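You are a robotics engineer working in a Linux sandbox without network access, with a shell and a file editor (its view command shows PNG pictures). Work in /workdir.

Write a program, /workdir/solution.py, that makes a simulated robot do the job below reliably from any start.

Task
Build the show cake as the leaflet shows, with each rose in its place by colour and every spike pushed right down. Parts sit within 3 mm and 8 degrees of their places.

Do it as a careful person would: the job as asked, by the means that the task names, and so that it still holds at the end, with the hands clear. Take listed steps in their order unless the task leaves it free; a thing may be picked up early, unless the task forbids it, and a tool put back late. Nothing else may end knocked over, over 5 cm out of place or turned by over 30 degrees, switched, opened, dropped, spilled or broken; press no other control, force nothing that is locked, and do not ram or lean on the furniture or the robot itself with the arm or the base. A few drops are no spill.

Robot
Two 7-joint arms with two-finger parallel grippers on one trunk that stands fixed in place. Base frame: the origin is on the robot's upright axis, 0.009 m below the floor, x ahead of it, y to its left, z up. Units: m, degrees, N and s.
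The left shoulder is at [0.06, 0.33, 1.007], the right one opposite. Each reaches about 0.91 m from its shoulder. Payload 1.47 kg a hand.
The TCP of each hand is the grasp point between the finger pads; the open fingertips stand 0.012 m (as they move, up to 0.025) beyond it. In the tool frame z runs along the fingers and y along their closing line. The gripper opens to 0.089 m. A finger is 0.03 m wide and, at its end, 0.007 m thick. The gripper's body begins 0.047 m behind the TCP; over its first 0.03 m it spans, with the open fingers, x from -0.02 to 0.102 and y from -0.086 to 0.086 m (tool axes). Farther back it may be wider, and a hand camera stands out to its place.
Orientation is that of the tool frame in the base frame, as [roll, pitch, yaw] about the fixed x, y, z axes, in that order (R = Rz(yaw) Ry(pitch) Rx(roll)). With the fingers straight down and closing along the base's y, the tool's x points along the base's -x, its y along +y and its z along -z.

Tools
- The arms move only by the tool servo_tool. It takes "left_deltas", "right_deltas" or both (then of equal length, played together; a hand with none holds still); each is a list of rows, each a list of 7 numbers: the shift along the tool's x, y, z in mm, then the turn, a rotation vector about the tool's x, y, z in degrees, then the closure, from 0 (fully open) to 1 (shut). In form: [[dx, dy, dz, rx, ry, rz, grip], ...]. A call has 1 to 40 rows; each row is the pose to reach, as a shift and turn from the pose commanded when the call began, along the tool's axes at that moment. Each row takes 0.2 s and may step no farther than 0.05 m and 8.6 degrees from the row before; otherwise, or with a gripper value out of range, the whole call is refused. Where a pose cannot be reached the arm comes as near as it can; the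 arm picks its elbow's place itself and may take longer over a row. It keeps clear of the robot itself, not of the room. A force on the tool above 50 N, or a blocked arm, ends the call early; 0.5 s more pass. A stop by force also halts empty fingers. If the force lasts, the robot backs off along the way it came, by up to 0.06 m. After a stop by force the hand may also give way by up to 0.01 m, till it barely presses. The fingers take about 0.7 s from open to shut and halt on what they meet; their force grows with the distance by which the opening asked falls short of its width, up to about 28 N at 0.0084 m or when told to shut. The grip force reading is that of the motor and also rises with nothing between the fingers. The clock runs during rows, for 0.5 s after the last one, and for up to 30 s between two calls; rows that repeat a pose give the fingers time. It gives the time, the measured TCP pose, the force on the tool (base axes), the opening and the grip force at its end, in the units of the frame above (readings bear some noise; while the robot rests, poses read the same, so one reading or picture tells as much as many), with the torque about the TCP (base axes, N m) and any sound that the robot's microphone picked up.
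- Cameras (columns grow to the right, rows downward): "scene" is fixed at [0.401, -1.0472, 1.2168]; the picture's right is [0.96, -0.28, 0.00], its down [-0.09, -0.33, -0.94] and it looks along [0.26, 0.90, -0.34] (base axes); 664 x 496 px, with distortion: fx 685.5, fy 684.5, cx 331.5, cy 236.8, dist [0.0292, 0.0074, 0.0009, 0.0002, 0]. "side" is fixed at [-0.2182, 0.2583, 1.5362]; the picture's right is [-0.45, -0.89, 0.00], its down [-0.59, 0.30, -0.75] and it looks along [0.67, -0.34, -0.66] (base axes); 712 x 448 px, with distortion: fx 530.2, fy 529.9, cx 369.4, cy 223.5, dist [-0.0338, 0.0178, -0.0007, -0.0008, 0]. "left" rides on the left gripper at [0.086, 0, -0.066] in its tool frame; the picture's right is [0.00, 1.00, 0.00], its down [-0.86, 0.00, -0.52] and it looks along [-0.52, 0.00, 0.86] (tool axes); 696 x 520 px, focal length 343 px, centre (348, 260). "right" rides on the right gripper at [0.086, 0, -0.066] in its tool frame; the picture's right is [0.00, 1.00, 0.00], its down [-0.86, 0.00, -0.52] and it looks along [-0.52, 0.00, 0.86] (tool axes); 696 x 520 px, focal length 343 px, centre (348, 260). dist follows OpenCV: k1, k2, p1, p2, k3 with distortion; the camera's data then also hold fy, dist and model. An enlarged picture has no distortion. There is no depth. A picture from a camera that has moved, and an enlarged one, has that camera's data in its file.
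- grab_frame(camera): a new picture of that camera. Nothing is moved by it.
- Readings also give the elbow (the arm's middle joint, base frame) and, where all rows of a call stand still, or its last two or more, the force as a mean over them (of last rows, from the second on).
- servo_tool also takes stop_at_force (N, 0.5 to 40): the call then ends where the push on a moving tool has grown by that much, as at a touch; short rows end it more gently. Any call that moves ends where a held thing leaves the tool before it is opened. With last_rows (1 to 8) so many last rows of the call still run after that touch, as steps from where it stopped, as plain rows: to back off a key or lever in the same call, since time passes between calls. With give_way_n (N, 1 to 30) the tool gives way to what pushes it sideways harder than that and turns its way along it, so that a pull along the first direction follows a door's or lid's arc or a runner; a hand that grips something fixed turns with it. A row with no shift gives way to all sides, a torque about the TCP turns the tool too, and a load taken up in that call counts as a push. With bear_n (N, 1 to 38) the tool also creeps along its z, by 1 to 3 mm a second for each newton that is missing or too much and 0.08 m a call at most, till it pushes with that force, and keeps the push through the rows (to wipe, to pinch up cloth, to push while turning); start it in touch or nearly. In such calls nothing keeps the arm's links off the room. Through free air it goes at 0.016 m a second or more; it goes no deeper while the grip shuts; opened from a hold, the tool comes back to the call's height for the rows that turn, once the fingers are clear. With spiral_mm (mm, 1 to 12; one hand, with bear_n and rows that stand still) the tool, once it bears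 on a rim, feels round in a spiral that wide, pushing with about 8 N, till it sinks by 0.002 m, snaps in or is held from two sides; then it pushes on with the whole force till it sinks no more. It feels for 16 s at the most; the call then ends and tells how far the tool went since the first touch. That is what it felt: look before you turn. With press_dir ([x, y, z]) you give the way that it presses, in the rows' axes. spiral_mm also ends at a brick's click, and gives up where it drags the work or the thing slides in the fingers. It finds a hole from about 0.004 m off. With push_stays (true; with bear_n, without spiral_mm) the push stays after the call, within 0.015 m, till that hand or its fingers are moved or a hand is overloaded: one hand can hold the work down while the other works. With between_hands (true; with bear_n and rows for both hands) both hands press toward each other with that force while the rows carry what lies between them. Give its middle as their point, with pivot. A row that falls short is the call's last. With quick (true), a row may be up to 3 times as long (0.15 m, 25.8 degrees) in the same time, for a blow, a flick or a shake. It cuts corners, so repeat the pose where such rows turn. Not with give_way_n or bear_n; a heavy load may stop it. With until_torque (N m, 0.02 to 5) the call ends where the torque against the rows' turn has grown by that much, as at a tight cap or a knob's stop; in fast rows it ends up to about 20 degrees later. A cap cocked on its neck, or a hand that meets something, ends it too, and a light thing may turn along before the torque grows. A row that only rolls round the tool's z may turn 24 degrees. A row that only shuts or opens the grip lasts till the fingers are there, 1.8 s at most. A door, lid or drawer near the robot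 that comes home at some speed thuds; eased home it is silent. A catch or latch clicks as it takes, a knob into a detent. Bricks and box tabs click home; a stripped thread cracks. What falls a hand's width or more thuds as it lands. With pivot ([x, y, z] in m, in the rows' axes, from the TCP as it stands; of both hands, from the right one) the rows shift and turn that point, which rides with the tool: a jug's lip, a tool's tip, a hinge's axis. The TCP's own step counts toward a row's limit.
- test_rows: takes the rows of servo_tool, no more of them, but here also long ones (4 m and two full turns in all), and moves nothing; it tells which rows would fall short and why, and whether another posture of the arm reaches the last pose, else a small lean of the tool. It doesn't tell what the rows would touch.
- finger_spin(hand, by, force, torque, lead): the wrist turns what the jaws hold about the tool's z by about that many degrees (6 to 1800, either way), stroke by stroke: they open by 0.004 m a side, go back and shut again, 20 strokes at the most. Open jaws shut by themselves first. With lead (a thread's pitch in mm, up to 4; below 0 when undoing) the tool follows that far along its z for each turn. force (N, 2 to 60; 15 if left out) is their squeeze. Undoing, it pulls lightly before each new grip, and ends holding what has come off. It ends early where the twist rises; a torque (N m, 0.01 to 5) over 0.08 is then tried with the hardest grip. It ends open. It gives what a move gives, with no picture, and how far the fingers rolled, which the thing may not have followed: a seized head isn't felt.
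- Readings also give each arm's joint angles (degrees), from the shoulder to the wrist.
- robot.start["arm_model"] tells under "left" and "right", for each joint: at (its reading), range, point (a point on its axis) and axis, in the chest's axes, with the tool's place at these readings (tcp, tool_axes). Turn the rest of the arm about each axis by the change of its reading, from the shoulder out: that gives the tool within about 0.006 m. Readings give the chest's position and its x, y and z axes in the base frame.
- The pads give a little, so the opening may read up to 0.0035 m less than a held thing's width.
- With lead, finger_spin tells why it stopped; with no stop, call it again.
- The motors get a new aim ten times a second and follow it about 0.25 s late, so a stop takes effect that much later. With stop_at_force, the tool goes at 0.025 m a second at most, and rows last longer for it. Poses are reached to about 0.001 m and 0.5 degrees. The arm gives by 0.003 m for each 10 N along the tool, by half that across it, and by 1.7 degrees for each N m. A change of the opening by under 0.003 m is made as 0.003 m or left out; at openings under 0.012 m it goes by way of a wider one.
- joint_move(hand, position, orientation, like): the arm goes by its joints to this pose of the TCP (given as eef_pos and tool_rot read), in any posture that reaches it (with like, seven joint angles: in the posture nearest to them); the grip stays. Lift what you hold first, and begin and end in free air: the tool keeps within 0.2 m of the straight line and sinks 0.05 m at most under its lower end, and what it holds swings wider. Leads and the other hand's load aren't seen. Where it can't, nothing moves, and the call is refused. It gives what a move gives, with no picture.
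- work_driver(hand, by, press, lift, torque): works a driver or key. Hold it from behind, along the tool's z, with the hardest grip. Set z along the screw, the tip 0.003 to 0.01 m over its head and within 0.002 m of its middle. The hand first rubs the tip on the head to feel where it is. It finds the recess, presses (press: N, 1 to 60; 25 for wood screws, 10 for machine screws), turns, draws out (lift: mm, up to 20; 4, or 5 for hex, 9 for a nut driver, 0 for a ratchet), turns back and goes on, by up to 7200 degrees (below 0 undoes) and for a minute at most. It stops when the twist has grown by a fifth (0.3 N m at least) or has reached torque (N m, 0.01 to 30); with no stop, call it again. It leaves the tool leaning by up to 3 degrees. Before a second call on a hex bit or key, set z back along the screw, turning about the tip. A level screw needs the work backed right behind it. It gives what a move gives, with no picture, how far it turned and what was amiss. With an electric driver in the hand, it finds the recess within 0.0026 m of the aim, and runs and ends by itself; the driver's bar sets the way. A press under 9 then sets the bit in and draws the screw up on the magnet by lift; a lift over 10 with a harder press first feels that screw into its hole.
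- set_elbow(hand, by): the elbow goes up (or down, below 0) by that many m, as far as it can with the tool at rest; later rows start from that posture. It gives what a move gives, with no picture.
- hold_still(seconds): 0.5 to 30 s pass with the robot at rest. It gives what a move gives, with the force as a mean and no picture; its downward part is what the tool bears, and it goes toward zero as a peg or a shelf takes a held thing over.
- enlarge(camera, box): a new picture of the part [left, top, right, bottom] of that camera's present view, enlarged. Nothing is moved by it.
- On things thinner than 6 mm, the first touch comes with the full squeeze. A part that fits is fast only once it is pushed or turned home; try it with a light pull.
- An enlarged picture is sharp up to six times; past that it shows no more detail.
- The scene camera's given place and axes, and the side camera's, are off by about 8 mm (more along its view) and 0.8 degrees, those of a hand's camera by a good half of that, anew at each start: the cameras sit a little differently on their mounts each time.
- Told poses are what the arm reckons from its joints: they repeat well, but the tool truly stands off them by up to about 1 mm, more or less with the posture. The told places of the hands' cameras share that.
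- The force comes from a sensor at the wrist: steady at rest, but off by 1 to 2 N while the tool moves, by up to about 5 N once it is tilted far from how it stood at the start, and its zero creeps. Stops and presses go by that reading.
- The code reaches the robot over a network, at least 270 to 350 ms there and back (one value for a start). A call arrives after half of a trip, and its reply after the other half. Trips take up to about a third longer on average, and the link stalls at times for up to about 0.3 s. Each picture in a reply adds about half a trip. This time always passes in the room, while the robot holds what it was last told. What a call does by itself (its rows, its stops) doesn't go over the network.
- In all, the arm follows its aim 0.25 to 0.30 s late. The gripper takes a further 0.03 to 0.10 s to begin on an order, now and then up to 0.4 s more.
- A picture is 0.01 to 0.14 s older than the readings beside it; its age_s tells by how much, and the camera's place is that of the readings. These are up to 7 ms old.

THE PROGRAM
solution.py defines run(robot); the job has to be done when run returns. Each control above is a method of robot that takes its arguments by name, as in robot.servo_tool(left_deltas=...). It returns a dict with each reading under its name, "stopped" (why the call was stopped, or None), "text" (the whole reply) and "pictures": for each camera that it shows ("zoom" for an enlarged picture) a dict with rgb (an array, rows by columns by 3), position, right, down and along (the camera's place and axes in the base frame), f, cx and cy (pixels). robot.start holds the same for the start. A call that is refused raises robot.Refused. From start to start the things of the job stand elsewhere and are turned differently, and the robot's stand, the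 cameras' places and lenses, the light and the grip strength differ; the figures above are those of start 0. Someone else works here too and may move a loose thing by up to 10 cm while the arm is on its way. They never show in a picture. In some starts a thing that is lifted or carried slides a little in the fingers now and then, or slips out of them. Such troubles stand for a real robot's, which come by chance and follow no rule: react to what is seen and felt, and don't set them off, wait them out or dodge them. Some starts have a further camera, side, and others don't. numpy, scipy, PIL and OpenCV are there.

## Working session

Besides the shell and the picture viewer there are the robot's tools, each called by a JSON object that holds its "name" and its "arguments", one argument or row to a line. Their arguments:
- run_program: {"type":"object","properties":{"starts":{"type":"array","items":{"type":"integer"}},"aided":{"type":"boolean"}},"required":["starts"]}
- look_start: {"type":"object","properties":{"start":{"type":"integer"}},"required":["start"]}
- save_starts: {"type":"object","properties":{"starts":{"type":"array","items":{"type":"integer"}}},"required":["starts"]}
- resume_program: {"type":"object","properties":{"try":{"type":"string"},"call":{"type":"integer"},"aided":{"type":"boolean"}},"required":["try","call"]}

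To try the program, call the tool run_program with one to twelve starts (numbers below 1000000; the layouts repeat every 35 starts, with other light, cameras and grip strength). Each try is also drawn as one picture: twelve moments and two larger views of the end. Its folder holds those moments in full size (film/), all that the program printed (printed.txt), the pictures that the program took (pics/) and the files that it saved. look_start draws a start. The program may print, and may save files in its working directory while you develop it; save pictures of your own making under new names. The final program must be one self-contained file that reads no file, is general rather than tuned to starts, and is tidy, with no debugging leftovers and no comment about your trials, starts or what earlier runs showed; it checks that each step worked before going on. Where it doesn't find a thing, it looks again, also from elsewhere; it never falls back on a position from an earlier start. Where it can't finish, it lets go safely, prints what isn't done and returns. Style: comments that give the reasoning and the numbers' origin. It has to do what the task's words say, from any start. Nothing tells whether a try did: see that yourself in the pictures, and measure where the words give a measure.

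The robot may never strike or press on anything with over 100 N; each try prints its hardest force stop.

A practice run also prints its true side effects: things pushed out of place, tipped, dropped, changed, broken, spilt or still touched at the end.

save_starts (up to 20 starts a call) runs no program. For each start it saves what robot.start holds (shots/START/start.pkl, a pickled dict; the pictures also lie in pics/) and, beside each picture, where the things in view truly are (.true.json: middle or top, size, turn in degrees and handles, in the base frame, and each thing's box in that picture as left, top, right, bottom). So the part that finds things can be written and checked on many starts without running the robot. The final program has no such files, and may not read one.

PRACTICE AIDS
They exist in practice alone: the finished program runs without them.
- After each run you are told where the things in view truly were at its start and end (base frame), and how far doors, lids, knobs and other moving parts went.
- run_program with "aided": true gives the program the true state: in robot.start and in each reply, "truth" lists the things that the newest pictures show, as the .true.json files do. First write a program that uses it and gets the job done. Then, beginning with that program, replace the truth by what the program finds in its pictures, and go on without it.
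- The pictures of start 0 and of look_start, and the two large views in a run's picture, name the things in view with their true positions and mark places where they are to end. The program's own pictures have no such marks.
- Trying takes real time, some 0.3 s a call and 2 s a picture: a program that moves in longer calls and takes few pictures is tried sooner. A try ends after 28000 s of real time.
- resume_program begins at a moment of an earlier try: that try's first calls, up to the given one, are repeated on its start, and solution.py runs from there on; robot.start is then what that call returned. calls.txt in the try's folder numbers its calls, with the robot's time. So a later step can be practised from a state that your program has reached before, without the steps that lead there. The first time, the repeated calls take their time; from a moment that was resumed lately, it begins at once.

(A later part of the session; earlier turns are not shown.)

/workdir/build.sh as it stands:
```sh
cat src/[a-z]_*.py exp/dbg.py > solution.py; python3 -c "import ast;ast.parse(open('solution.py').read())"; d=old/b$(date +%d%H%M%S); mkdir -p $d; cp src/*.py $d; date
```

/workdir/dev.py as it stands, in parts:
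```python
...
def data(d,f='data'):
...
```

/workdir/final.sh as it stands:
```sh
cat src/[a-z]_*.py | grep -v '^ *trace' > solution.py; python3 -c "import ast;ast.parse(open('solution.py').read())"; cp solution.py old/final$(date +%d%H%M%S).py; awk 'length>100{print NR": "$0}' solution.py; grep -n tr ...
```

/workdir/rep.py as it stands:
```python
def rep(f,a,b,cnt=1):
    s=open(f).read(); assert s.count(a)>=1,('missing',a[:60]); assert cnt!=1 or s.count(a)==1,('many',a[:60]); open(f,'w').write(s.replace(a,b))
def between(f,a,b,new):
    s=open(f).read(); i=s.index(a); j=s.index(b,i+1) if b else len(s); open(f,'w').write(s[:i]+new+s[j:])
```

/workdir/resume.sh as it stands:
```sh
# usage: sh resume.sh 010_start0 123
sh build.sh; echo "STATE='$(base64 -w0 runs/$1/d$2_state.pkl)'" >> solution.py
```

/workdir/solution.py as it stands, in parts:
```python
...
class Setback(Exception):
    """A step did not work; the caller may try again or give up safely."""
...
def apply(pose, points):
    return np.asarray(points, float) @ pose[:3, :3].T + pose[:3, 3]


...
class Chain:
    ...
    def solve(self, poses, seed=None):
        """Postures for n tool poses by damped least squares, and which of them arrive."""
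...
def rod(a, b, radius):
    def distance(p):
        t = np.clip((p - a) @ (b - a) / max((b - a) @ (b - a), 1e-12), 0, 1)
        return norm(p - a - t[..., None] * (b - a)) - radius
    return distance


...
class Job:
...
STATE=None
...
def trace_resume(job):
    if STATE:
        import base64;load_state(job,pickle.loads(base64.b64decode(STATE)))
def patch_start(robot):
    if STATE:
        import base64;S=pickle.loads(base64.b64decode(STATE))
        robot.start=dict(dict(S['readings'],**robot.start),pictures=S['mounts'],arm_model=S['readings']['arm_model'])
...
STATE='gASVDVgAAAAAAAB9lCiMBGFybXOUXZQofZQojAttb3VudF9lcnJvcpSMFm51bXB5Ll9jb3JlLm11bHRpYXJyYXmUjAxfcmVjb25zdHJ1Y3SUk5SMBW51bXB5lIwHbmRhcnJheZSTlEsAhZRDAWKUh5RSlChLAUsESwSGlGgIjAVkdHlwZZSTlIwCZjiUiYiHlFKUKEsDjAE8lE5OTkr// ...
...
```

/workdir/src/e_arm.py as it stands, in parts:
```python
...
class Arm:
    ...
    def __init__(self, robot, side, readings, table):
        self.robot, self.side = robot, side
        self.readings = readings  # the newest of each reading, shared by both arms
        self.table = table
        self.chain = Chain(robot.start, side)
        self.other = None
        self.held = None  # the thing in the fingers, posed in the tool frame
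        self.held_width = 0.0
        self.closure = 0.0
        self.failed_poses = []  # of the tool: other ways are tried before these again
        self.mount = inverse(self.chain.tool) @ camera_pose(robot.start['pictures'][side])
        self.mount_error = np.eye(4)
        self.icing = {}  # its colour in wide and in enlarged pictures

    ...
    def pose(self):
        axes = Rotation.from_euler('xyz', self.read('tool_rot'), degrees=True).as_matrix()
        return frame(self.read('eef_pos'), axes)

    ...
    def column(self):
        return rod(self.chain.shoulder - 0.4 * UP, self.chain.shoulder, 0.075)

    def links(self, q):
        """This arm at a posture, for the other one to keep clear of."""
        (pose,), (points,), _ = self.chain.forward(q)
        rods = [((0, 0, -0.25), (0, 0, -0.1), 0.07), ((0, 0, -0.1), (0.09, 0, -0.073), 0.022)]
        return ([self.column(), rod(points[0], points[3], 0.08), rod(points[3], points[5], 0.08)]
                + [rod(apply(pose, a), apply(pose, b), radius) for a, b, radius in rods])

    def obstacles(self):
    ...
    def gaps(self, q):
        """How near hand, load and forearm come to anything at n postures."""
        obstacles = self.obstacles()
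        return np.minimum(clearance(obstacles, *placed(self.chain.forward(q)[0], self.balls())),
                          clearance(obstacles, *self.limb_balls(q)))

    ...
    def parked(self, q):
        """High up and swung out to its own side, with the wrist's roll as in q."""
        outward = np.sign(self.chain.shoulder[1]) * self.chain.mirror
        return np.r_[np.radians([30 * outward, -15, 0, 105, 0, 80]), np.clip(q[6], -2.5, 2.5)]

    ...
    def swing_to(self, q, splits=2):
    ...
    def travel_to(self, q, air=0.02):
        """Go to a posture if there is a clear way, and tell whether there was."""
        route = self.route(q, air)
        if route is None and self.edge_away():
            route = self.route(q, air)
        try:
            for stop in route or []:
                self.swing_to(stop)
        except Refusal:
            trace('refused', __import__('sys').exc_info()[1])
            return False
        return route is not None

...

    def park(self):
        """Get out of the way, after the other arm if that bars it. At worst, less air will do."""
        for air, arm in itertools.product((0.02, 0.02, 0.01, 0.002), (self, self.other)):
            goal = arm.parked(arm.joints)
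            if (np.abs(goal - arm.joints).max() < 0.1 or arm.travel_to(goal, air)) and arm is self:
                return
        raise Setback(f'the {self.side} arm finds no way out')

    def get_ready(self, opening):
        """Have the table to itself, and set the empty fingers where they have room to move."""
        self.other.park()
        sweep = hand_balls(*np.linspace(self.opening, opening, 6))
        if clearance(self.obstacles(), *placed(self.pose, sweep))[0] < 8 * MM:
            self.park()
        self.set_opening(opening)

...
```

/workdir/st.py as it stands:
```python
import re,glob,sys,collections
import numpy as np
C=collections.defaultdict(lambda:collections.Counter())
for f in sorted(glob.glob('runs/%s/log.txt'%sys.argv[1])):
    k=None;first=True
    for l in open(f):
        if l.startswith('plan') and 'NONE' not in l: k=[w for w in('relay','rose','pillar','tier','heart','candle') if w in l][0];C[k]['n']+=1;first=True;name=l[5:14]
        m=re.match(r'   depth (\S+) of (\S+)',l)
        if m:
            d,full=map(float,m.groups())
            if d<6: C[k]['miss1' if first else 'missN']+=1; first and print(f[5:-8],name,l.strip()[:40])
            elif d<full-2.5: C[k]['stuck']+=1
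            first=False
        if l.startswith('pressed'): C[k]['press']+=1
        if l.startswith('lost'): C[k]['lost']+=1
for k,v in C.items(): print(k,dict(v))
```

```bash
cd /workdir && cat > e1.py <<'E'
from rep import *
f='src/e_arm.py'
rep(f,"""        return ([self.column(), rod(points[0], points[3], 0.08), rod(points[3], points[5], 0.08)]
                + [rod(apply(pose, a), apply(pose, b), radius) for a, b, radius in rods])
""","""        bulge = rod(points[0], (points[0] + points[2]) / 2, 0.135)  # swings round the shoulder
        return [self.column(), bulge, *(rod(points[i], points[k], 0.08) for i, k in ((0, 3), (3, 5))),
                *(rod(apply(pose, a), apply(pose, b), radius) for a, b, radius in rods)]
""".replace("""        return [self.column(), bulge, *(rod(points[i], points[k], 0.08) for i, k in ((0, 3), (3, 5))),
""","""        limbs = rod(points[0], points[3], 0.08), rod(points[3], points[5], 0.08)
        return [self.column(), bulge, *limbs,
"""))
rep(f,"""        self.failed_poses = []  # of the tool: other ways are tried before these again
""","""        self.failed_poses = []  # of the tool: other ways are tried before these again
        self.trail = []  # the last few postures that it came by
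""")
rep(f,"""            for stop in route or []:
                self.swing_to(stop)
""","""            for stop in route or []:
                before = self.joints
                self.swing_to(stop)
                self.trail = [*self.trail[-4:], before]
""")
between(f,"    def park(self):","    def get_ready","""    def step_back(self, air):
        \"\"\"Return to the latest posture on its trail that is still clear.\"\"\"
        trail = self.trail
        for i in reversed(range(len(trail))):
            if self.gaps(trail[i])[0] > air and self.travel_to(trail[i], air):
                self.trail = trail[:i]
                return

    def park(self):
        \"\"\"Get out of the way, after the other arm if that bars it.

        If each bars the other, they go back the way they came. At worst, less air will do.
        \"\"\"
        for attempt, air in enumerate((0.02, 0.02, 0.02, 0.01, 0.002)):
            for arm in (self, self.other):
                goal = arm.parked(arm.joints)
                if np.abs(goal - arm.joints).max() < 0.1 or arm.travel_to(goal, air):
                    if arm is self:
                        return
                elif attempt:
                    arm.step_back(air)
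        raise Setback(f'the {self.side} arm finds no way out')

""")
E
python3 e1.py; cat > exp/probe.py <<'E'

def run(robot):
    patch_start(robot);job=Job(robot);trace_resume(job)
    L,R=job.arms
    S=pickle.loads(__import__('base64').b64decode(STATE))
    q,ok=L.chain.solve([np.array(POSE)]);print(ok,np.degrees(q).round())
    L.trail=[L.parked(L.joints),q[0]]
    L.park();print(np.degrees(L.joints).round(),np.degrees(R.joints).round())
    R.park();print(np.degrees(L.joints).round(),np.degrees(R.joints).round())
E
cat > t4.py <<'E'
from dev import *
D=data('runs/031_start111','d098_held')
print('POSE=',D['views'][1].hands[0].pose.tolist())
E
sh resume.sh 031_start111 106 && python3 t4.py | tee -a solution.py && cat exp/probe.py >> solution.py
```

```text
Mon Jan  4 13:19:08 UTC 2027
POSE= [[-0.8412667785800038, 0.332753443987534, 0.42608139219174734, 0.2605], [0.19422173942479531, 0.9215416940644242, -0.3362124656161309, 0.0234], [-0.5045276238150191, -0.20009010873930316, -0.8398903649835877, 1.0486], [0.0, 0.0, 0.0, 1.0]]
```

{"name": "resume_program", "arguments": {
  "try": "031_start111",
  "call": 106
}}

```text
start 111: the program ran to its end; ended at 212 s after 3 calls; force stops 0; side effects: none; picture: runs/035_start111/film.png
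truly, at the start (base frame, m): large cake tier middle [0.514, -0.063, 0.765], turned -77.0 degrees; cake pillar middle [0.633, 0.319, 0.777], turned -46.0 degrees; cake pillar middle [0.668, 0.283, 0.777], turned -46.0 degrees; cake pillar middle [0.703, 0.247, 0.777], turned -46.0 degrees; cake pillar middle [0.738, 0.211, 0.777], turned -46.0 degrees; pink rose middle [0.633, -0.334, 0.755], turned -106.0 degrees; red rose middle [0.601, -0.262, 0.742], turned 55.0 degrees; yellow rose middle [0.48, -0.407, 0.742], turned -52.0 degrees; red rose middle [0.679, -0.379, 0.755], turned 104.0 degrees; pink rose middle [0.714, -0.244, 0.755], turned -88.0 degrees; small cake tier middle [0.412, 0.335, 0.768], turned 139.0 degrees; cake candle middle [0.761, -0.292, 0.778], turned -106.0 degrees; cake candle middle [0.748, -0.341, 0.778], turned -106.0 degrees; cake candle middle [0.734, -0.389, 0.778], turned -106.0 degrees; cake candle middle [0.72, -0.437, 0.778], turned -106.0 degrees; heart topper middle [0.599, 0.355, 0.771], turned -46.0 degrees
truly, at the end (base frame, m): large cake tier middle [0.514, -0.063, 0.765], turned -77.0 degrees; cake pillar middle [0.633, 0.319, 0.777], turned -46.0 degrees; cake pillar middle [0.668, 0.283, 0.777], turned -46.0 degrees; cake pillar middle [0.703, 0.247, 0.777], turned -46.0 degrees; cake pillar middle [0.738, 0.211, 0.777], turned -46.0 degrees; pink rose middle [0.633, -0.334, 0.755], turned -106.0 degrees; red rose middle [0.601, -0.262, 0.742], turned 55.0 degrees; yellow rose middle [0.414, -0.085, 0.809], turned -3.0 degrees; red rose middle [0.679, -0.379, 0.755], turned 104.0 degrees; pink rose middle [0.714, -0.244, 0.755], turned -88.0 degrees; small cake tier middle [0.412, 0.335, 0.768], turned 139.0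 degrees; cake candle middle [0.761, -0.292, 0.778], turned -106.0 degrees; cake candle middle [0.748, -0.341, 0.778], turned -106.0 degrees; cake candle middle [0.734, -0.389, 0.778], turned -106.0 degrees; cake candle middle [0.72, -0.437, 0.778], turned -106.0 degrees; heart topper middle [0.599, 0.355, 0.771], turned -46.0 degrees
[ True] [[  57.  -46.    5.  153.  -13.   43. -128.]]
[-29. -15.  -1. 105.  -0.  80. -53.] [-29. -15.  -0. 105.  -0.  80. 142.]
[-29. -15.  -1. 105.  -0.  80. -53.] [-29. -15.  -0. 105.  -0.  80. 142.]
```

```bash
cd /workdir && sh build.sh
```

```text
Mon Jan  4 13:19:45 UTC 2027
```

{"name": "run_program", "arguments": {
  "starts": [111,108,109,140,142,144,145,146,147,148]
}}

```text
start 111: the program ran to its end; ended at 1338 s after 630 calls; force stops 0; side effects: none; picture: runs/036_start111/film.png
truly, at the start (base frame, m): large cake tier middle [0.514, -0.063, 0.765], turned -77.0 degrees; cake pillar middle [0.633, 0.319, 0.777], turned -46.0 degrees; cake pillar middle [0.668, 0.283, 0.777], turned -46.0 degrees; cake pillar middle [0.703, 0.247, 0.777], turned -46.0 degrees; cake pillar middle [0.738, 0.211, 0.777], turned -46.0 degrees; pink rose middle [0.633, -0.334, 0.755], turned -106.0 degrees; red rose middle [0.601, -0.262, 0.742], turned 55.0 degrees; yellow rose middle [0.48, -0.407, 0.742], turned -52.0 degrees; red rose middle [0.679, -0.379, 0.755], turned 104.0 degrees; pink rose middle [0.714, -0.244, 0.755], turned -88.0 degrees; small cake tier middle [0.412, 0.335, 0.768], turned 139.0 degrees; cake candle middle [0.761, -0.292, 0.778], turned -106.0 degrees; cake candle middle [0.748, -0.341, 0.778], turned -106.0 degrees; cake candle middle [0.734, -0.389, 0.778], turned -106.0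 degrees; cake candle middle [0.72, -0.437, 0.778], turned -106.0 degrees; heart topper middle [0.599, 0.355, 0.771], turned -46.0 degrees
truly, at the end (base frame, m): large cake tier middle [0.514, -0.063, 0.765], turned -77.0 degrees; cake pillar middle [0.459, -0.027, 0.831], turned -84.0 degrees; cake pillar middle [0.57, -0.098, 0.831], turned -114.0 degrees; cake pillar middle [0.55, -0.007, 0.831], turned -55.0 degrees; cake pillar middle [0.479, -0.118, 0.831], turned -113.0 degrees; pink rose middle [0.445, 0.012, 0.809], turned -64.0 degrees; red rose middle [0.439, -0.132, 0.809], turned 58.0 degrees; yellow rose middle [0.415, -0.085, 0.809], turned -3.0 degrees; red rose middle [0.417, -0.032, 0.809], turned 158.0 degrees; pink rose middle [0.484, -0.161, 0.809], turned -76.0 degrees; small cake tier middle [0.515, -0.062, 0.915], turned 103.0 degrees; cake candle middle [0.549, -0.054, 0.959], turned 37.0 degrees; cake candle middle [0.523, -0.096, 0.958], turned -4.0 degrees; cake candle middle [0.48, -0.069, 0.959], turned 37.0 degrees; cake candle middle [0.507, -0.026, 0.958], turned -144.0 degrees; heart topper middle [0.515, -0.061, 0.978], turned -76.0 degrees
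The cake is built.

start 108: the program ran to its end; ended at 1397 s after 657 calls; force stops 0; side effects: none; picture: runs/036_start108/film.png
truly, at the start (base frame, m): large cake tier middle [0.559, -0.109, 0.782], turned -100.0 degrees; cake pillar middle [0.68, 0.288, 0.794], turned -94.0 degrees; cake pillar middle [0.676, 0.235, 0.794], turned -94.0 degrees; cake pillar middle [0.672, 0.182, 0.794], turned -94.0 degrees; cake pillar middle [0.669, 0.129, 0.794], turned -94.0 degrees; pink rose middle [0.374, -0.381, 0.758], turned -75.0 degrees; red rose middle [0.399, -0.365, 0.751], turned -81.0 degrees; yellow rose middle [0.484, -0.557, 0.758], turned 101.0 degrees; red rose middle [0.539, -0.465, 0.771], turned 109.0 degrees; pink rose middle [0.55, -0.402, 0.771], turned 179.0 degrees; small cake tier middle [0.5, 0.19, 0.785], turned 42.0 degrees; cake candle middle [0.618, -0.367, 0.796], turned -101.0 degrees; cake candle middle [0.608, -0.419, 0.796], turned -101.0 degrees; cake candle middle [0.598, -0.471, 0.796], turned -101.0 degrees; cake candle middle [0.588, -0.523, 0.796], turned -101.0 degrees; heart topper middle [0.683, 0.34, 0.789], turned -94.0 degrees
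truly, at the end (base frame, m): large cake tier middle [0.559, -0.109, 0.782], turned -100.0 degrees; cake pillar middle [0.519, -0.052, 0.852], turned -154.0 degrees; cake pillar middle [0.502, -0.15, 0.852], turned -164.0 degrees; cake pillar middle [0.616, -0.069, 0.852], turned -44.0 degrees; cake pillar middle [0.599, -0.167, 0.852], turned -114.0 degrees; pink rose middle [0.522, -0.007, 0.829], turned 5.0 degrees; red rose middle [0.477, -0.04, 0.829], turned 145.0 degrees; yellow rose middle [0.453, -0.091, 0.829], turned 135.0 degrees; red rose middle [0.457, -0.147, 0.829], turned -172.0 degrees; pink rose middle [0.49, -0.192, 0.829], turned -133.0 degrees; small cake tier middle [0.559, -0.11, 0.941], turned -10.0 degrees; cake candle middle [0.597, -0.117, 0.987], turned -129.0 degrees; cake candle middle [0.552, -0.147, 0.987], turned 169.0 degrees; cake candle middle [0.566, -0.073, 0.987], turned -49.0 degrees; cake candle middle [0.522, -0.103, 0.987], turned -122.0 degrees; heart topper middle [0.559, -0.11, 1.008], turned 80.0 degrees
The cake is built.

start 109: the program ran to its end; ended at 1287 s after 628 calls; force stops 0; side effects: none; picture: runs/036_start109/film.png
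truly, at the start (base frame, m): large cake tier middle [0.532, 0.005, 0.779], turned 11.0 degrees; cake pillar middle [0.696, 0.383, 0.791], turned -74.0 degrees; cake pillar middle [0.71, 0.335, 0.791], turned -74.0 degrees; cake pillar middle [0.724, 0.287, 0.791], turned -74.0 degrees; cake pillar middle [0.738, 0.239, 0.791], turned -74.0 degrees; pink rose middle [0.435, -0.34, 0.756], turned -59.0 degrees; red rose middle [0.429, -0.268, 0.756], turned 114.0 degrees; yellow rose middle [0.528, -0.466, 0.756], turned -120.0 degrees; red rose middle [0.601, -0.523, 0.75], turned -155.0 degrees; pink rose middle [0.563, -0.265, 0.769], turned -166.0 degrees; small cake tier middle [0.5, 0.331, 0.782], turned -9.0 degrees; cake candle middle [0.615, -0.216, 0.792], turned -86.0 degrees; cake candle middle [0.619, -0.266, 0.792], turned -86.0 degrees; cake candle middle [0.623, -0.315, 0.792], turned -86.0 degrees; cake candle middle [0.627, -0.365, 0.792], turned -86.0 degrees; heart topper middle [0.682, 0.431, 0.786], turned -74.0 degrees
truly, at the end (base frame, m): large cake tier middle [0.532, 0.005, 0.779], turned 11.0 degrees; cake pillar middle [0.477, 0.041, 0.845], turned -152.0 degrees; cake pillar middle [0.496, -0.05, 0.845], turned -152.0 degrees; cake pillar middle [0.568, 0.06, 0.845], turned -73.0 degrees; cake pillar middle [0.587, -0.031, 0.845], turned -82.0 degrees; pink rose middle [0.629, -0.027, 0.823], turned -9.0 degrees; red rose middle [0.599, -0.071, 0.823], turned -174.0 degrees; yellow rose middle [0.552, -0.095, 0.823], turned -53.0 degrees; red rose middle [0.499, -0.092, 0.823], turned -179.0 degrees; pink rose middle [0.455, -0.062, 0.823], turned -128.0 degrees; small cake tier middle [0.532, 0.005, 0.928], turned -78.0 degrees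; cake candle middle [0.567, 0.012, 0.972], turned 126.0 degrees; cake candle middle [0.525, 0.04, 0.972], turned -54.0 degrees; cake candle middle [0.539, -0.03, 0.972], turned -113.0 degrees; cake candle middle [0.497, -0.003, 0.972], turned -73.0 degrees; heart topper middle [0.532, 0.005, 0.991], turned -169.0 degrees
The cake is built.

start 140: the program ran to its end; ended at 1418 s after 671 calls; force stops 0; side effects: none; picture: runs/036_start140/film.png
truly, at the start (base frame, m): large cake tier middle [0.553, 0.007, 0.783], turned -75.0 degrees; cake pillar middle [0.596, 0.357, 0.794], turned -48.0 degrees; cake pillar middle [0.63, 0.319, 0.794], turned -48.0 degrees; cake pillar middle [0.664, 0.281, 0.794], turned -48.0 degrees; cake pillar middle [0.697, 0.244, 0.794], turned -48.0 degrees; pink rose middle [0.588, -0.33, 0.773], turned -73.0 degrees; red rose middle [0.476, -0.255, 0.759], turned 54.0 degrees; yellow rose middle [0.561, -0.404, 0.759], turned 25.0 degrees; red rose middle [0.697, -0.424, 0.759], turned -135.0 degrees; pink rose middle [0.633, -0.284, 0.773], turned -153.0 degrees; small cake tier middle [0.414, 0.264, 0.785], turned -137.0 degrees; cake candle middle [0.674, -0.224, 0.796], turned -73.0 degrees; cake candle middle [0.689, -0.273, 0.796], turned -73.0 degrees; cake candle middle [0.704, -0.321, 0.796], turned -73.0 degrees; cake candle middle [0.718, -0.369, 0.796], turned -73.0 degrees; heart topper middle [0.563, 0.395, 0.789], turned -48.0 degrees
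truly, at the end (base frame, m): large cake tier middle [0.553, 0.006, 0.783], turned -75.0 degrees; cake pillar middle [0.495, 0.04, 0.849], turned -73.0 degrees; cake pillar middle [0.587, 0.064, 0.849], turned -53.0 degrees; cake pillar middle [0.611, -0.027, 0.849], turned -104.0 degrees; cake pillar middle [0.52, -0.051, 0.849], turned -104.0 degrees; pink rose middle [0.526, -0.093, 0.827], turned -20.0 degrees; red rose middle [0.481, -0.066, 0.827], turned 49.0 degrees; yellow rose middle [0.454, -0.021, 0.827], turned 111.0 degrees; red rose middle [0.454, 0.033, 0.827], turned -124.0 degrees; pink rose middle [0.48, 0.079, 0.827], turned -149.0 degrees; small cake tier middle [0.554, 0.007, 0.934], turned -165.0 degrees; cake candle middle [0.519, -0.002, 0.977], turned -27.0 degrees; cake candle middle [0.588, 0.017, 0.978], turned 32.0 degrees; cake candle middle [0.563, -0.028, 0.979], turned -118.0 degrees; cake candle middle [0.544, 0.041, 0.977], turned -178.0 degrees; heart topper middle [0.554, 0.007, 0.997], turned -74.0 degrees
The cake is built.

start 142: the program ran to its end; ended at 1330 s after 647 calls; force stops 0; side effects: none; picture: runs/036_start142/film.png
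truly, at the start (base frame, m): large cake tier middle [0.582, -0.184, 0.777], turned -88.0 degrees; cake pillar middle [0.665, 0.189, 0.788], turned -70.0 degrees; cake pillar middle [0.682, 0.143, 0.788], turned -70.0 degrees; cake pillar middle [0.698, 0.098, 0.788], turned -70.0 degrees; cake pillar middle [0.714, 0.053, 0.788], turned -70.0 degrees; pink rose middle [0.387, -0.495, 0.767], turned -75.0 degrees; red rose middle [0.317, -0.43, 0.745], turned 161.0 degrees; yellow rose middle [0.402, -0.551, 0.767], turned 65.0 degrees; red rose middle [0.645, -0.473, 0.745], turned 38.0 degrees; pink rose middle [0.432, -0.453, 0.767], turned -155.0 degrees; small cake tier middle [0.5, 0.159, 0.779], turned 81.0 degrees; cake candle middle [0.474, -0.397, 0.789], turned -75.0 degrees; cake candle middle [0.486, -0.444, 0.789], turned -75.0 degrees; cake candle middle [0.498, -0.491, 0.789], turned -75.0 degrees; cake candle middle [0.51, -0.537, 0.789], turned -75.0 degrees; heart topper middle [0.649, 0.234, 0.783], turned -70.0 degrees
truly, at the end (base frame, m): large cake tier middle [0.582, -0.184, 0.777], turned -88.0 degrees; cake pillar middle [0.536, -0.14, 0.84], turned -128.0 degrees; cake pillar middle [0.626, -0.138, 0.84], turned -98.0 degrees; cake pillar middle [0.628, -0.227, 0.84], turned -88.0 degrees; cake pillar middle [0.538, -0.23, 0.84], turned -97.0 degrees; pink rose middle [0.53, -0.1, 0.819], turned -53.0 degrees; red rose middle [0.498, -0.235, 0.819], turned -63.0 degrees; yellow rose middle [0.484, -0.186, 0.819], turned 68.0 degrees; red rose middle [0.496, -0.137, 0.819], turned -24.0 degrees; pink rose middle [0.536, -0.27, 0.819], turned -113.0 degrees; small cake tier middle [0.582, -0.184, 0.921], turned 92.0 degrees;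 cake candle middle [0.616, -0.183, 0.963], turned 4.0 degrees; cake candle middle [0.582, -0.219, 0.964], turned -64.0 degrees; cake candle middle [0.547, -0.184, 0.964], turned 31.0 degrees; cake candle middle [0.58, -0.15, 0.964], turned -14.0 degrees; heart topper middle [0.582, -0.184, 0.982], turned 92.0 degrees
The cake is built.

start 144: the program ran to its end; ended at 1567 s after 734 calls; force stops 0; side effects: none; picture: runs/036_start144/film.png
truly, at the start (base frame, m): large cake tier middle [0.532, 0.005, 0.779], turned 11.0 degrees; cake pillar middle [0.696, 0.383, 0.791], turned -74.0 degrees; cake pillar middle [0.71, 0.335, 0.791], turned -74.0 degrees; cake pillar middle [0.724, 0.287, 0.791], turned -74.0 degrees; cake pillar middle [0.738, 0.239, 0.791], turned -74.0 degrees; pink rose middle [0.435, -0.34, 0.756], turned -59.0 degrees; red rose middle [0.429, -0.268, 0.756], turned 114.0 degrees; yellow rose middle [0.528, -0.466, 0.756], turned -120.0 degrees; red rose middle [0.601, -0.523, 0.75], turned -155.0 degrees; pink rose middle [0.563, -0.265, 0.769], turned -166.0 degrees; small cake tier middle [0.5, 0.331, 0.782], turned -9.0 degrees; cake candle middle [0.615, -0.216, 0.792], turned -86.0 degrees; cake candle middle [0.619, -0.266, 0.792], turned -86.0 degrees; cake candle middle [0.623, -0.315, 0.792], turned -86.0 degrees; cake candle middle [0.627, -0.365, 0.792], turned -86.0 degrees; heart topper middle [0.682, 0.431, 0.786], turned -74.0 degrees
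truly, at the end (base frame, m): large cake tier middle [0.532, 0.005, 0.779], turned 12.0 degrees; cake pillar middle [0.477, 0.041, 0.845], turned -146.0 degrees; cake pillar middle [0.496, -0.05, 0.845], turned -152.0 degrees; cake pillar middle [0.569, 0.06, 0.845], turned -72.0 degrees; cake pillar middle [0.587, -0.031, 0.845], turned -82.0 degrees; pink rose middle [0.628, -0.027, 0.823], turned 37.0 degrees; red rose middle [0.6, -0.071, 0.823], turned -173.0 degrees; yellow rose middle [0.552, -0.095, 0.823], turned -22.0 degrees; red rose middle [0.5, -0.092, 0.823], turned 178.0 degrees; pink rose middle [0.456, -0.063, 0.823], turned -123.0 degrees; small cake tier middle [0.532, 0.006, 0.928], turned -79.0 degrees; cake candle middle [0.567, 0.012, 0.972], turned -61.0 degrees; cake candle middle [0.525, 0.041, 0.972], turned -73.0 degrees; cake candle middle [0.498, -0.002, 0.972], turned 59.0 degrees; cake candle middle [0.539, -0.029, 0.972], turned -35.0 degrees; heart topper middle [0.533, 0.006, 0.991], turned -169.0 degrees
Setback: the yellow rose has left the right hand.
The cake is built.

start 145: the program ran to its end; ended at 1443 s after 666 calls; force stops 0; side effects: none; picture: runs/036_start145/film.png
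truly, at the start (base frame, m): large cake tier middle [0.523, 0.005, 0.78], turned -94.0 degrees; cake pillar middle [0.715, 0.359, 0.792], turned -85.0 degrees; cake pillar middle [0.72, 0.307, 0.792], turned -85.0 degrees; cake pillar middle [0.725, 0.254, 0.792], turned -85.0 degrees; cake pillar middle [0.73, 0.202, 0.792], turned -85.0 degrees; pink rose middle [0.346, -0.287, 0.756], turned -116.0 degrees; red rose middle [0.392, -0.173, 0.756], turned -102.0 degrees; yellow rose middle [0.49, -0.451, 0.756], turned 155.0 degrees; red rose middle [0.573, -0.365, 0.77], turned 139.0 degrees; pink rose middle [0.552, -0.305, 0.77], turned -151.0 degrees; small cake tier middle [0.509, 0.315, 0.783], turned 116.0 degrees; cake candle middle [0.592, -0.241, 0.794], turned -71.0 degrees; cake candle middle [0.61, -0.29, 0.794], turned -71.0 degrees; cake candle middle [0.627, -0.34, 0.794], turned -71.0 degrees; cake candle middle [0.645, -0.39, 0.794], turned -71.0 degrees; heart topper middle [0.71, 0.412, 0.787], turned -85.0 degrees
truly, at the end (base frame, m): large cake tier middle [0.523, 0.005, 0.78], turned -94.0 degrees; cake pillar middle [0.471, -0.041, 0.849], turned -168.0 degrees; cake pillar middle [0.477, 0.057, 0.849], turned -159.0 degrees; cake pillar middle [0.569, -0.048, 0.849], turned -79.0 degrees; cake pillar middle [0.576, 0.051, 0.849], turned -129.0 degrees; pink rose middle [0.476, 0.102, 0.827], turned -129.0 degrees; red rose middle [0.433, 0.065, 0.827], turned -90.0 degrees; yellow rose middle [0.416, 0.012, 0.827], turned -99.0 degrees; red rose middle [0.426, -0.042, 0.827], turned -144.0 degrees; pink rose middle [0.463, -0.084, 0.827], turned -145.0 degrees; small cake tier middle [0.524, 0.004, 0.938], turned 86.0 degrees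; cake candle middle [0.561, 0.002, 0.984], turned -13.0 degrees; cake candle middle [0.526, 0.043, 0.984], turned -104.0 degrees; cake candle middle [0.521, -0.033, 0.984], turned -80.0 degrees; cake candle middle [0.486, 0.007, 0.984], turned 16.0 degrees; heart topper middle [0.524, 0.005, 1.004], turned -92.0 degrees
The cake is built.

start 146: the program ran to its end; ended at 1309 s after 613 calls; force stops 0; side effects: none; picture: runs/036_start146/film.png
truly, at the start (base frame, m): large cake tier middle [0.514, -0.063, 0.765], turned -77.0 degrees; cake pillar middle [0.633, 0.319, 0.777], turned -46.0 degrees; cake pillar middle [0.668, 0.283, 0.777], turned -46.0 degrees; cake pillar middle [0.703, 0.247, 0.777], turned -46.0 degrees; cake pillar middle [0.738, 0.211, 0.777], turned -46.0 degrees; pink rose middle [0.633, -0.334, 0.755], turned -106.0 degrees; red rose middle [0.601, -0.262, 0.742], turned 55.0 degrees; yellow rose middle [0.48, -0.407, 0.742], turned -52.0 degrees; red rose middle [0.679, -0.379, 0.755], turned 104.0 degrees; pink rose middle [0.714, -0.244, 0.755], turned -88.0 degrees; small cake tier middle [0.412, 0.335, 0.768], turned 139.0 degrees; cake candle middle [0.761, -0.292, 0.778], turned -106.0 degrees; cake candle middle [0.748, -0.341, 0.778], turned -106.0 degrees; cake candle middle [0.734, -0.389, 0.778], turned -106.0 degrees; cake candle middle [0.72, -0.437, 0.778], turned -106.0 degrees; heart topper middle [0.599, 0.355, 0.771], turned -46.0 degrees
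truly, at the end (base frame, m): large cake tier middle [0.514, -0.063, 0.765], turned -77.0 degrees; cake pillar middle [0.459, -0.027, 0.831], turned -63.0 degrees; cake pillar middle [0.57, -0.098, 0.831], turned -113.0 degrees; cake pillar middle [0.55, -0.007, 0.831], turned -83.0 degrees; cake pillar middle [0.479, -0.119, 0.831], turned -54.0 degrees; pink rose middle [0.484, -0.16, 0.809], turned -63.0 degrees; red rose middle [0.439, -0.132, 0.809], turned 97.0 degrees; yellow rose middle [0.414, -0.085, 0.809], turned -50.0 degrees; red rose middle [0.417, -0.032, 0.809], turned -174.0 degrees; pink rose middle [0.445, 0.012, 0.809], turned -89.0 degrees; small cake tier middle [0.515, -0.062, 0.915], turned 103.0 degrees; cake candle middle [0.55, -0.054, 0.958], turned 37.0 degrees; cake candle middle [0.523, -0.097, 0.959], turned -33.0 degrees; cake candle middle [0.507, -0.027, 0.958], turned 17.0 degrees; cake candle middle [0.48, -0.07, 0.958], turned 16.0 degrees; heart topper middle [0.515, -0.062, 0.978], turned -77.0 degrees
The cake is built.

start 147: the program ran to its end; ended at 1246 s after 622 calls; force stops 0; side effects: none; picture: runs/036_start147/film.png
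truly, at the start (base frame, m): large cake tier middle [0.483, -0.139, 0.763], turned -105.0 degrees; cake pillar middle [0.736, 0.168, 0.774], turned -91.0 degrees; cake pillar middle [0.735, 0.118, 0.774], turned -91.0 degrees; cake pillar middle [0.734, 0.069, 0.774], turned -91.0 degrees; cake pillar middle [0.733, 0.02, 0.774], turned -91.0 degrees; pink rose middle [0.506, -0.439, 0.753], turned -90.0 degrees; red rose middle [0.506, -0.38, 0.753], turned -20.0 degrees; yellow rose middle [0.328, -0.537, 0.74], turned 13.0 degrees; red rose middle [0.499, -0.589, 0.74], turned -103.0 degrees; pink rose middle [0.561, -0.41, 0.753], turned -170.0 degrees; small cake tier middle [0.561, 0.146, 0.765], turned 51.0 degrees; cake candle middle [0.616, -0.365, 0.776], turned -90.0 degrees; cake candle middle [0.616, -0.415, 0.776], turned -90.0 degrees; cake candle middle [0.616, -0.464, 0.776], turned -90.0 degrees; cake candle middle [0.616, -0.513, 0.776], turned -90.0 degrees; heart topper middle [0.737, 0.217, 0.769], turned -91.0 degrees
truly, at the end (base frame, m): large cake tier middle [0.484, -0.14, 0.763], turned -105.0 degrees; cake pillar middle [0.452, -0.083, 0.827], turned -147.0 degrees; cake pillar middle [0.428, -0.172, 0.827], turned -126.0 degrees; cake pillar middle [0.517, -0.196, 0.827], turned -136.0 degrees; cake pillar middle [0.541, -0.107, 0.827], turned -86.0 degrees; pink rose middle [0.412, -0.21, 0.806], turned -51.0 degrees; red rose middle [0.414, -0.068, 0.806], turned 26.0 degrees; yellow rose middle [0.387, -0.113, 0.806], turned 75.0 degrees; red rose middle [0.387, -0.165, 0.806], turned -41.0 degrees; pink rose middle [0.458, -0.043, 0.806], turned -82.0 degrees; small cake tier middle [0.485, -0.139, 0.91], turned -15.0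 degrees; cake candle middle [0.519, -0.148, 0.953], turned 5.0 degrees; cake candle middle [0.476, -0.173, 0.953], turned -95.0 degrees; cake candle middle [0.494, -0.105, 0.953], turned -95.0 degrees; cake candle middle [0.451, -0.129, 0.953], turned -116.0 degrees; heart topper middle [0.485, -0.139, 0.972], turned -105.0 degrees
The cake is built.

start 148: the program ran to its end; ended at 1357 s after 642 calls; force stops 0; side effects: none; picture: runs/036_start148/film.png
truly, at the start (base frame, m): large cake tier middle [0.581, -0.031, 0.779], turned -67.0 degrees; cake pillar middle [0.528, 0.336, 0.79], turned -93.0 degrees; cake pillar middle [0.525, 0.287, 0.79], turned -93.0 degrees; cake pillar middle [0.523, 0.238, 0.79], turned -93.0 degrees; cake pillar middle [0.52, 0.189, 0.79], turned -93.0 degrees; pink rose middle [0.56, -0.325, 0.769], turned -75.0 degrees; red rose middle [0.545, -0.268, 0.769], turned -5.0 degrees; yellow rose middle [0.628, -0.444, 0.757], turned 102.0 degrees; red rose middle [0.671, -0.443, 0.747], turned -79.0 degrees; pink rose middle [0.719, -0.265, 0.757], turned -2.0 degrees; small cake tier middle [0.371, 0.26, 0.782], turned -75.0 degrees; cake candle middle [0.647, -0.226, 0.792], turned -75.0 degrees; cake candle middle [0.66, -0.273, 0.792], turned -75.0 degrees; cake candle middle [0.672, -0.32, 0.792], turned -75.0 degrees; cake candle middle [0.685, -0.368, 0.792], turned -75.0 degrees; heart topper middle [0.531, 0.385, 0.785], turned -93.0 degrees
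truly, at the end (base frame, m): large cake tier middle [0.581, -0.031, 0.779], turned -67.0 degrees; cake pillar middle [0.522, -0.007, 0.843], turned -99.0 degrees; cake pillar middle [0.557, -0.091, 0.843], turned -130.0 degrees; cake pillar middle [0.606, 0.029, 0.843], turned -70.0 degrees; cake pillar middle [0.641, -0.055, 0.843], turned -130.0 degrees; pink rose middle [0.502, 0.029, 0.822], turned -1.0 degrees; red rose middle [0.521, -0.111, 0.822], turned -2.0 degrees; yellow rose middle [0.49, -0.07, 0.822], turned 168.0 degrees; red rose middle [0.482, -0.019, 0.822], turned -23.0 degrees; pink rose middle [0.569, -0.13, 0.822], turned -8.0 degrees; small cake tier middle [0.582, -0.031, 0.925], turned -157.0 degrees; cake candle middle [0.568, 0.001, 0.968], turned 63.0 degrees; cake candle middle [0.595, -0.064, 0.968], turned 158.0 degrees; cake candle middle [0.614, -0.018, 0.968], turned 38.0 degrees; cake candle middle [0.549, -0.045, 0.968], turned 49.0 degrees; heart topper middle [0.582, -0.032, 0.987], turned -67.0 degrees
The cake is built.
```

```bash
cd /workdir && python3 st.py '036*' 2>&1 | tail -20; sh final.sh; python3 lint.py; grep -n "trace\|STATE\|pickle" solution.py; wc -l solution.py; cp solution.py old/final_1.py
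```

```text
036_start109 candle 3  depth 3.50 of 16.47 [0.3 0.0] 4 [-0.5 0.
036_start111 candle 1  depth 5.83 of 16.52 [0.3 -0.4] 4 [-0.7 -
036_start140 candle 2  depth -0.29 of 16.63 [-0.5 0.0] 4 [-0.6 
036_start146 candle 4  depth 3.94 of 16.50 [0.4 0.0] 4 [-1.0 -0
036_start148 candle 4  depth 2.89 of 16.18 [-0.2 -0.0] 4 [0.9 -
rose {'n': 51, 'stuck': 3, 'press': 1, 'lost': 5}
pillar {'n': 40, 'stuck': 1}
tier {'n': 10, 'lost': 16}
heart {'n': 10}
candle {'n': 40, 'stuck': 16, 'miss1': 5, 'lost': 3, 'press': 1}
relay {'n': 1}
  2234  13680 108579 solution.py
unused def run
2234 solution.py
```

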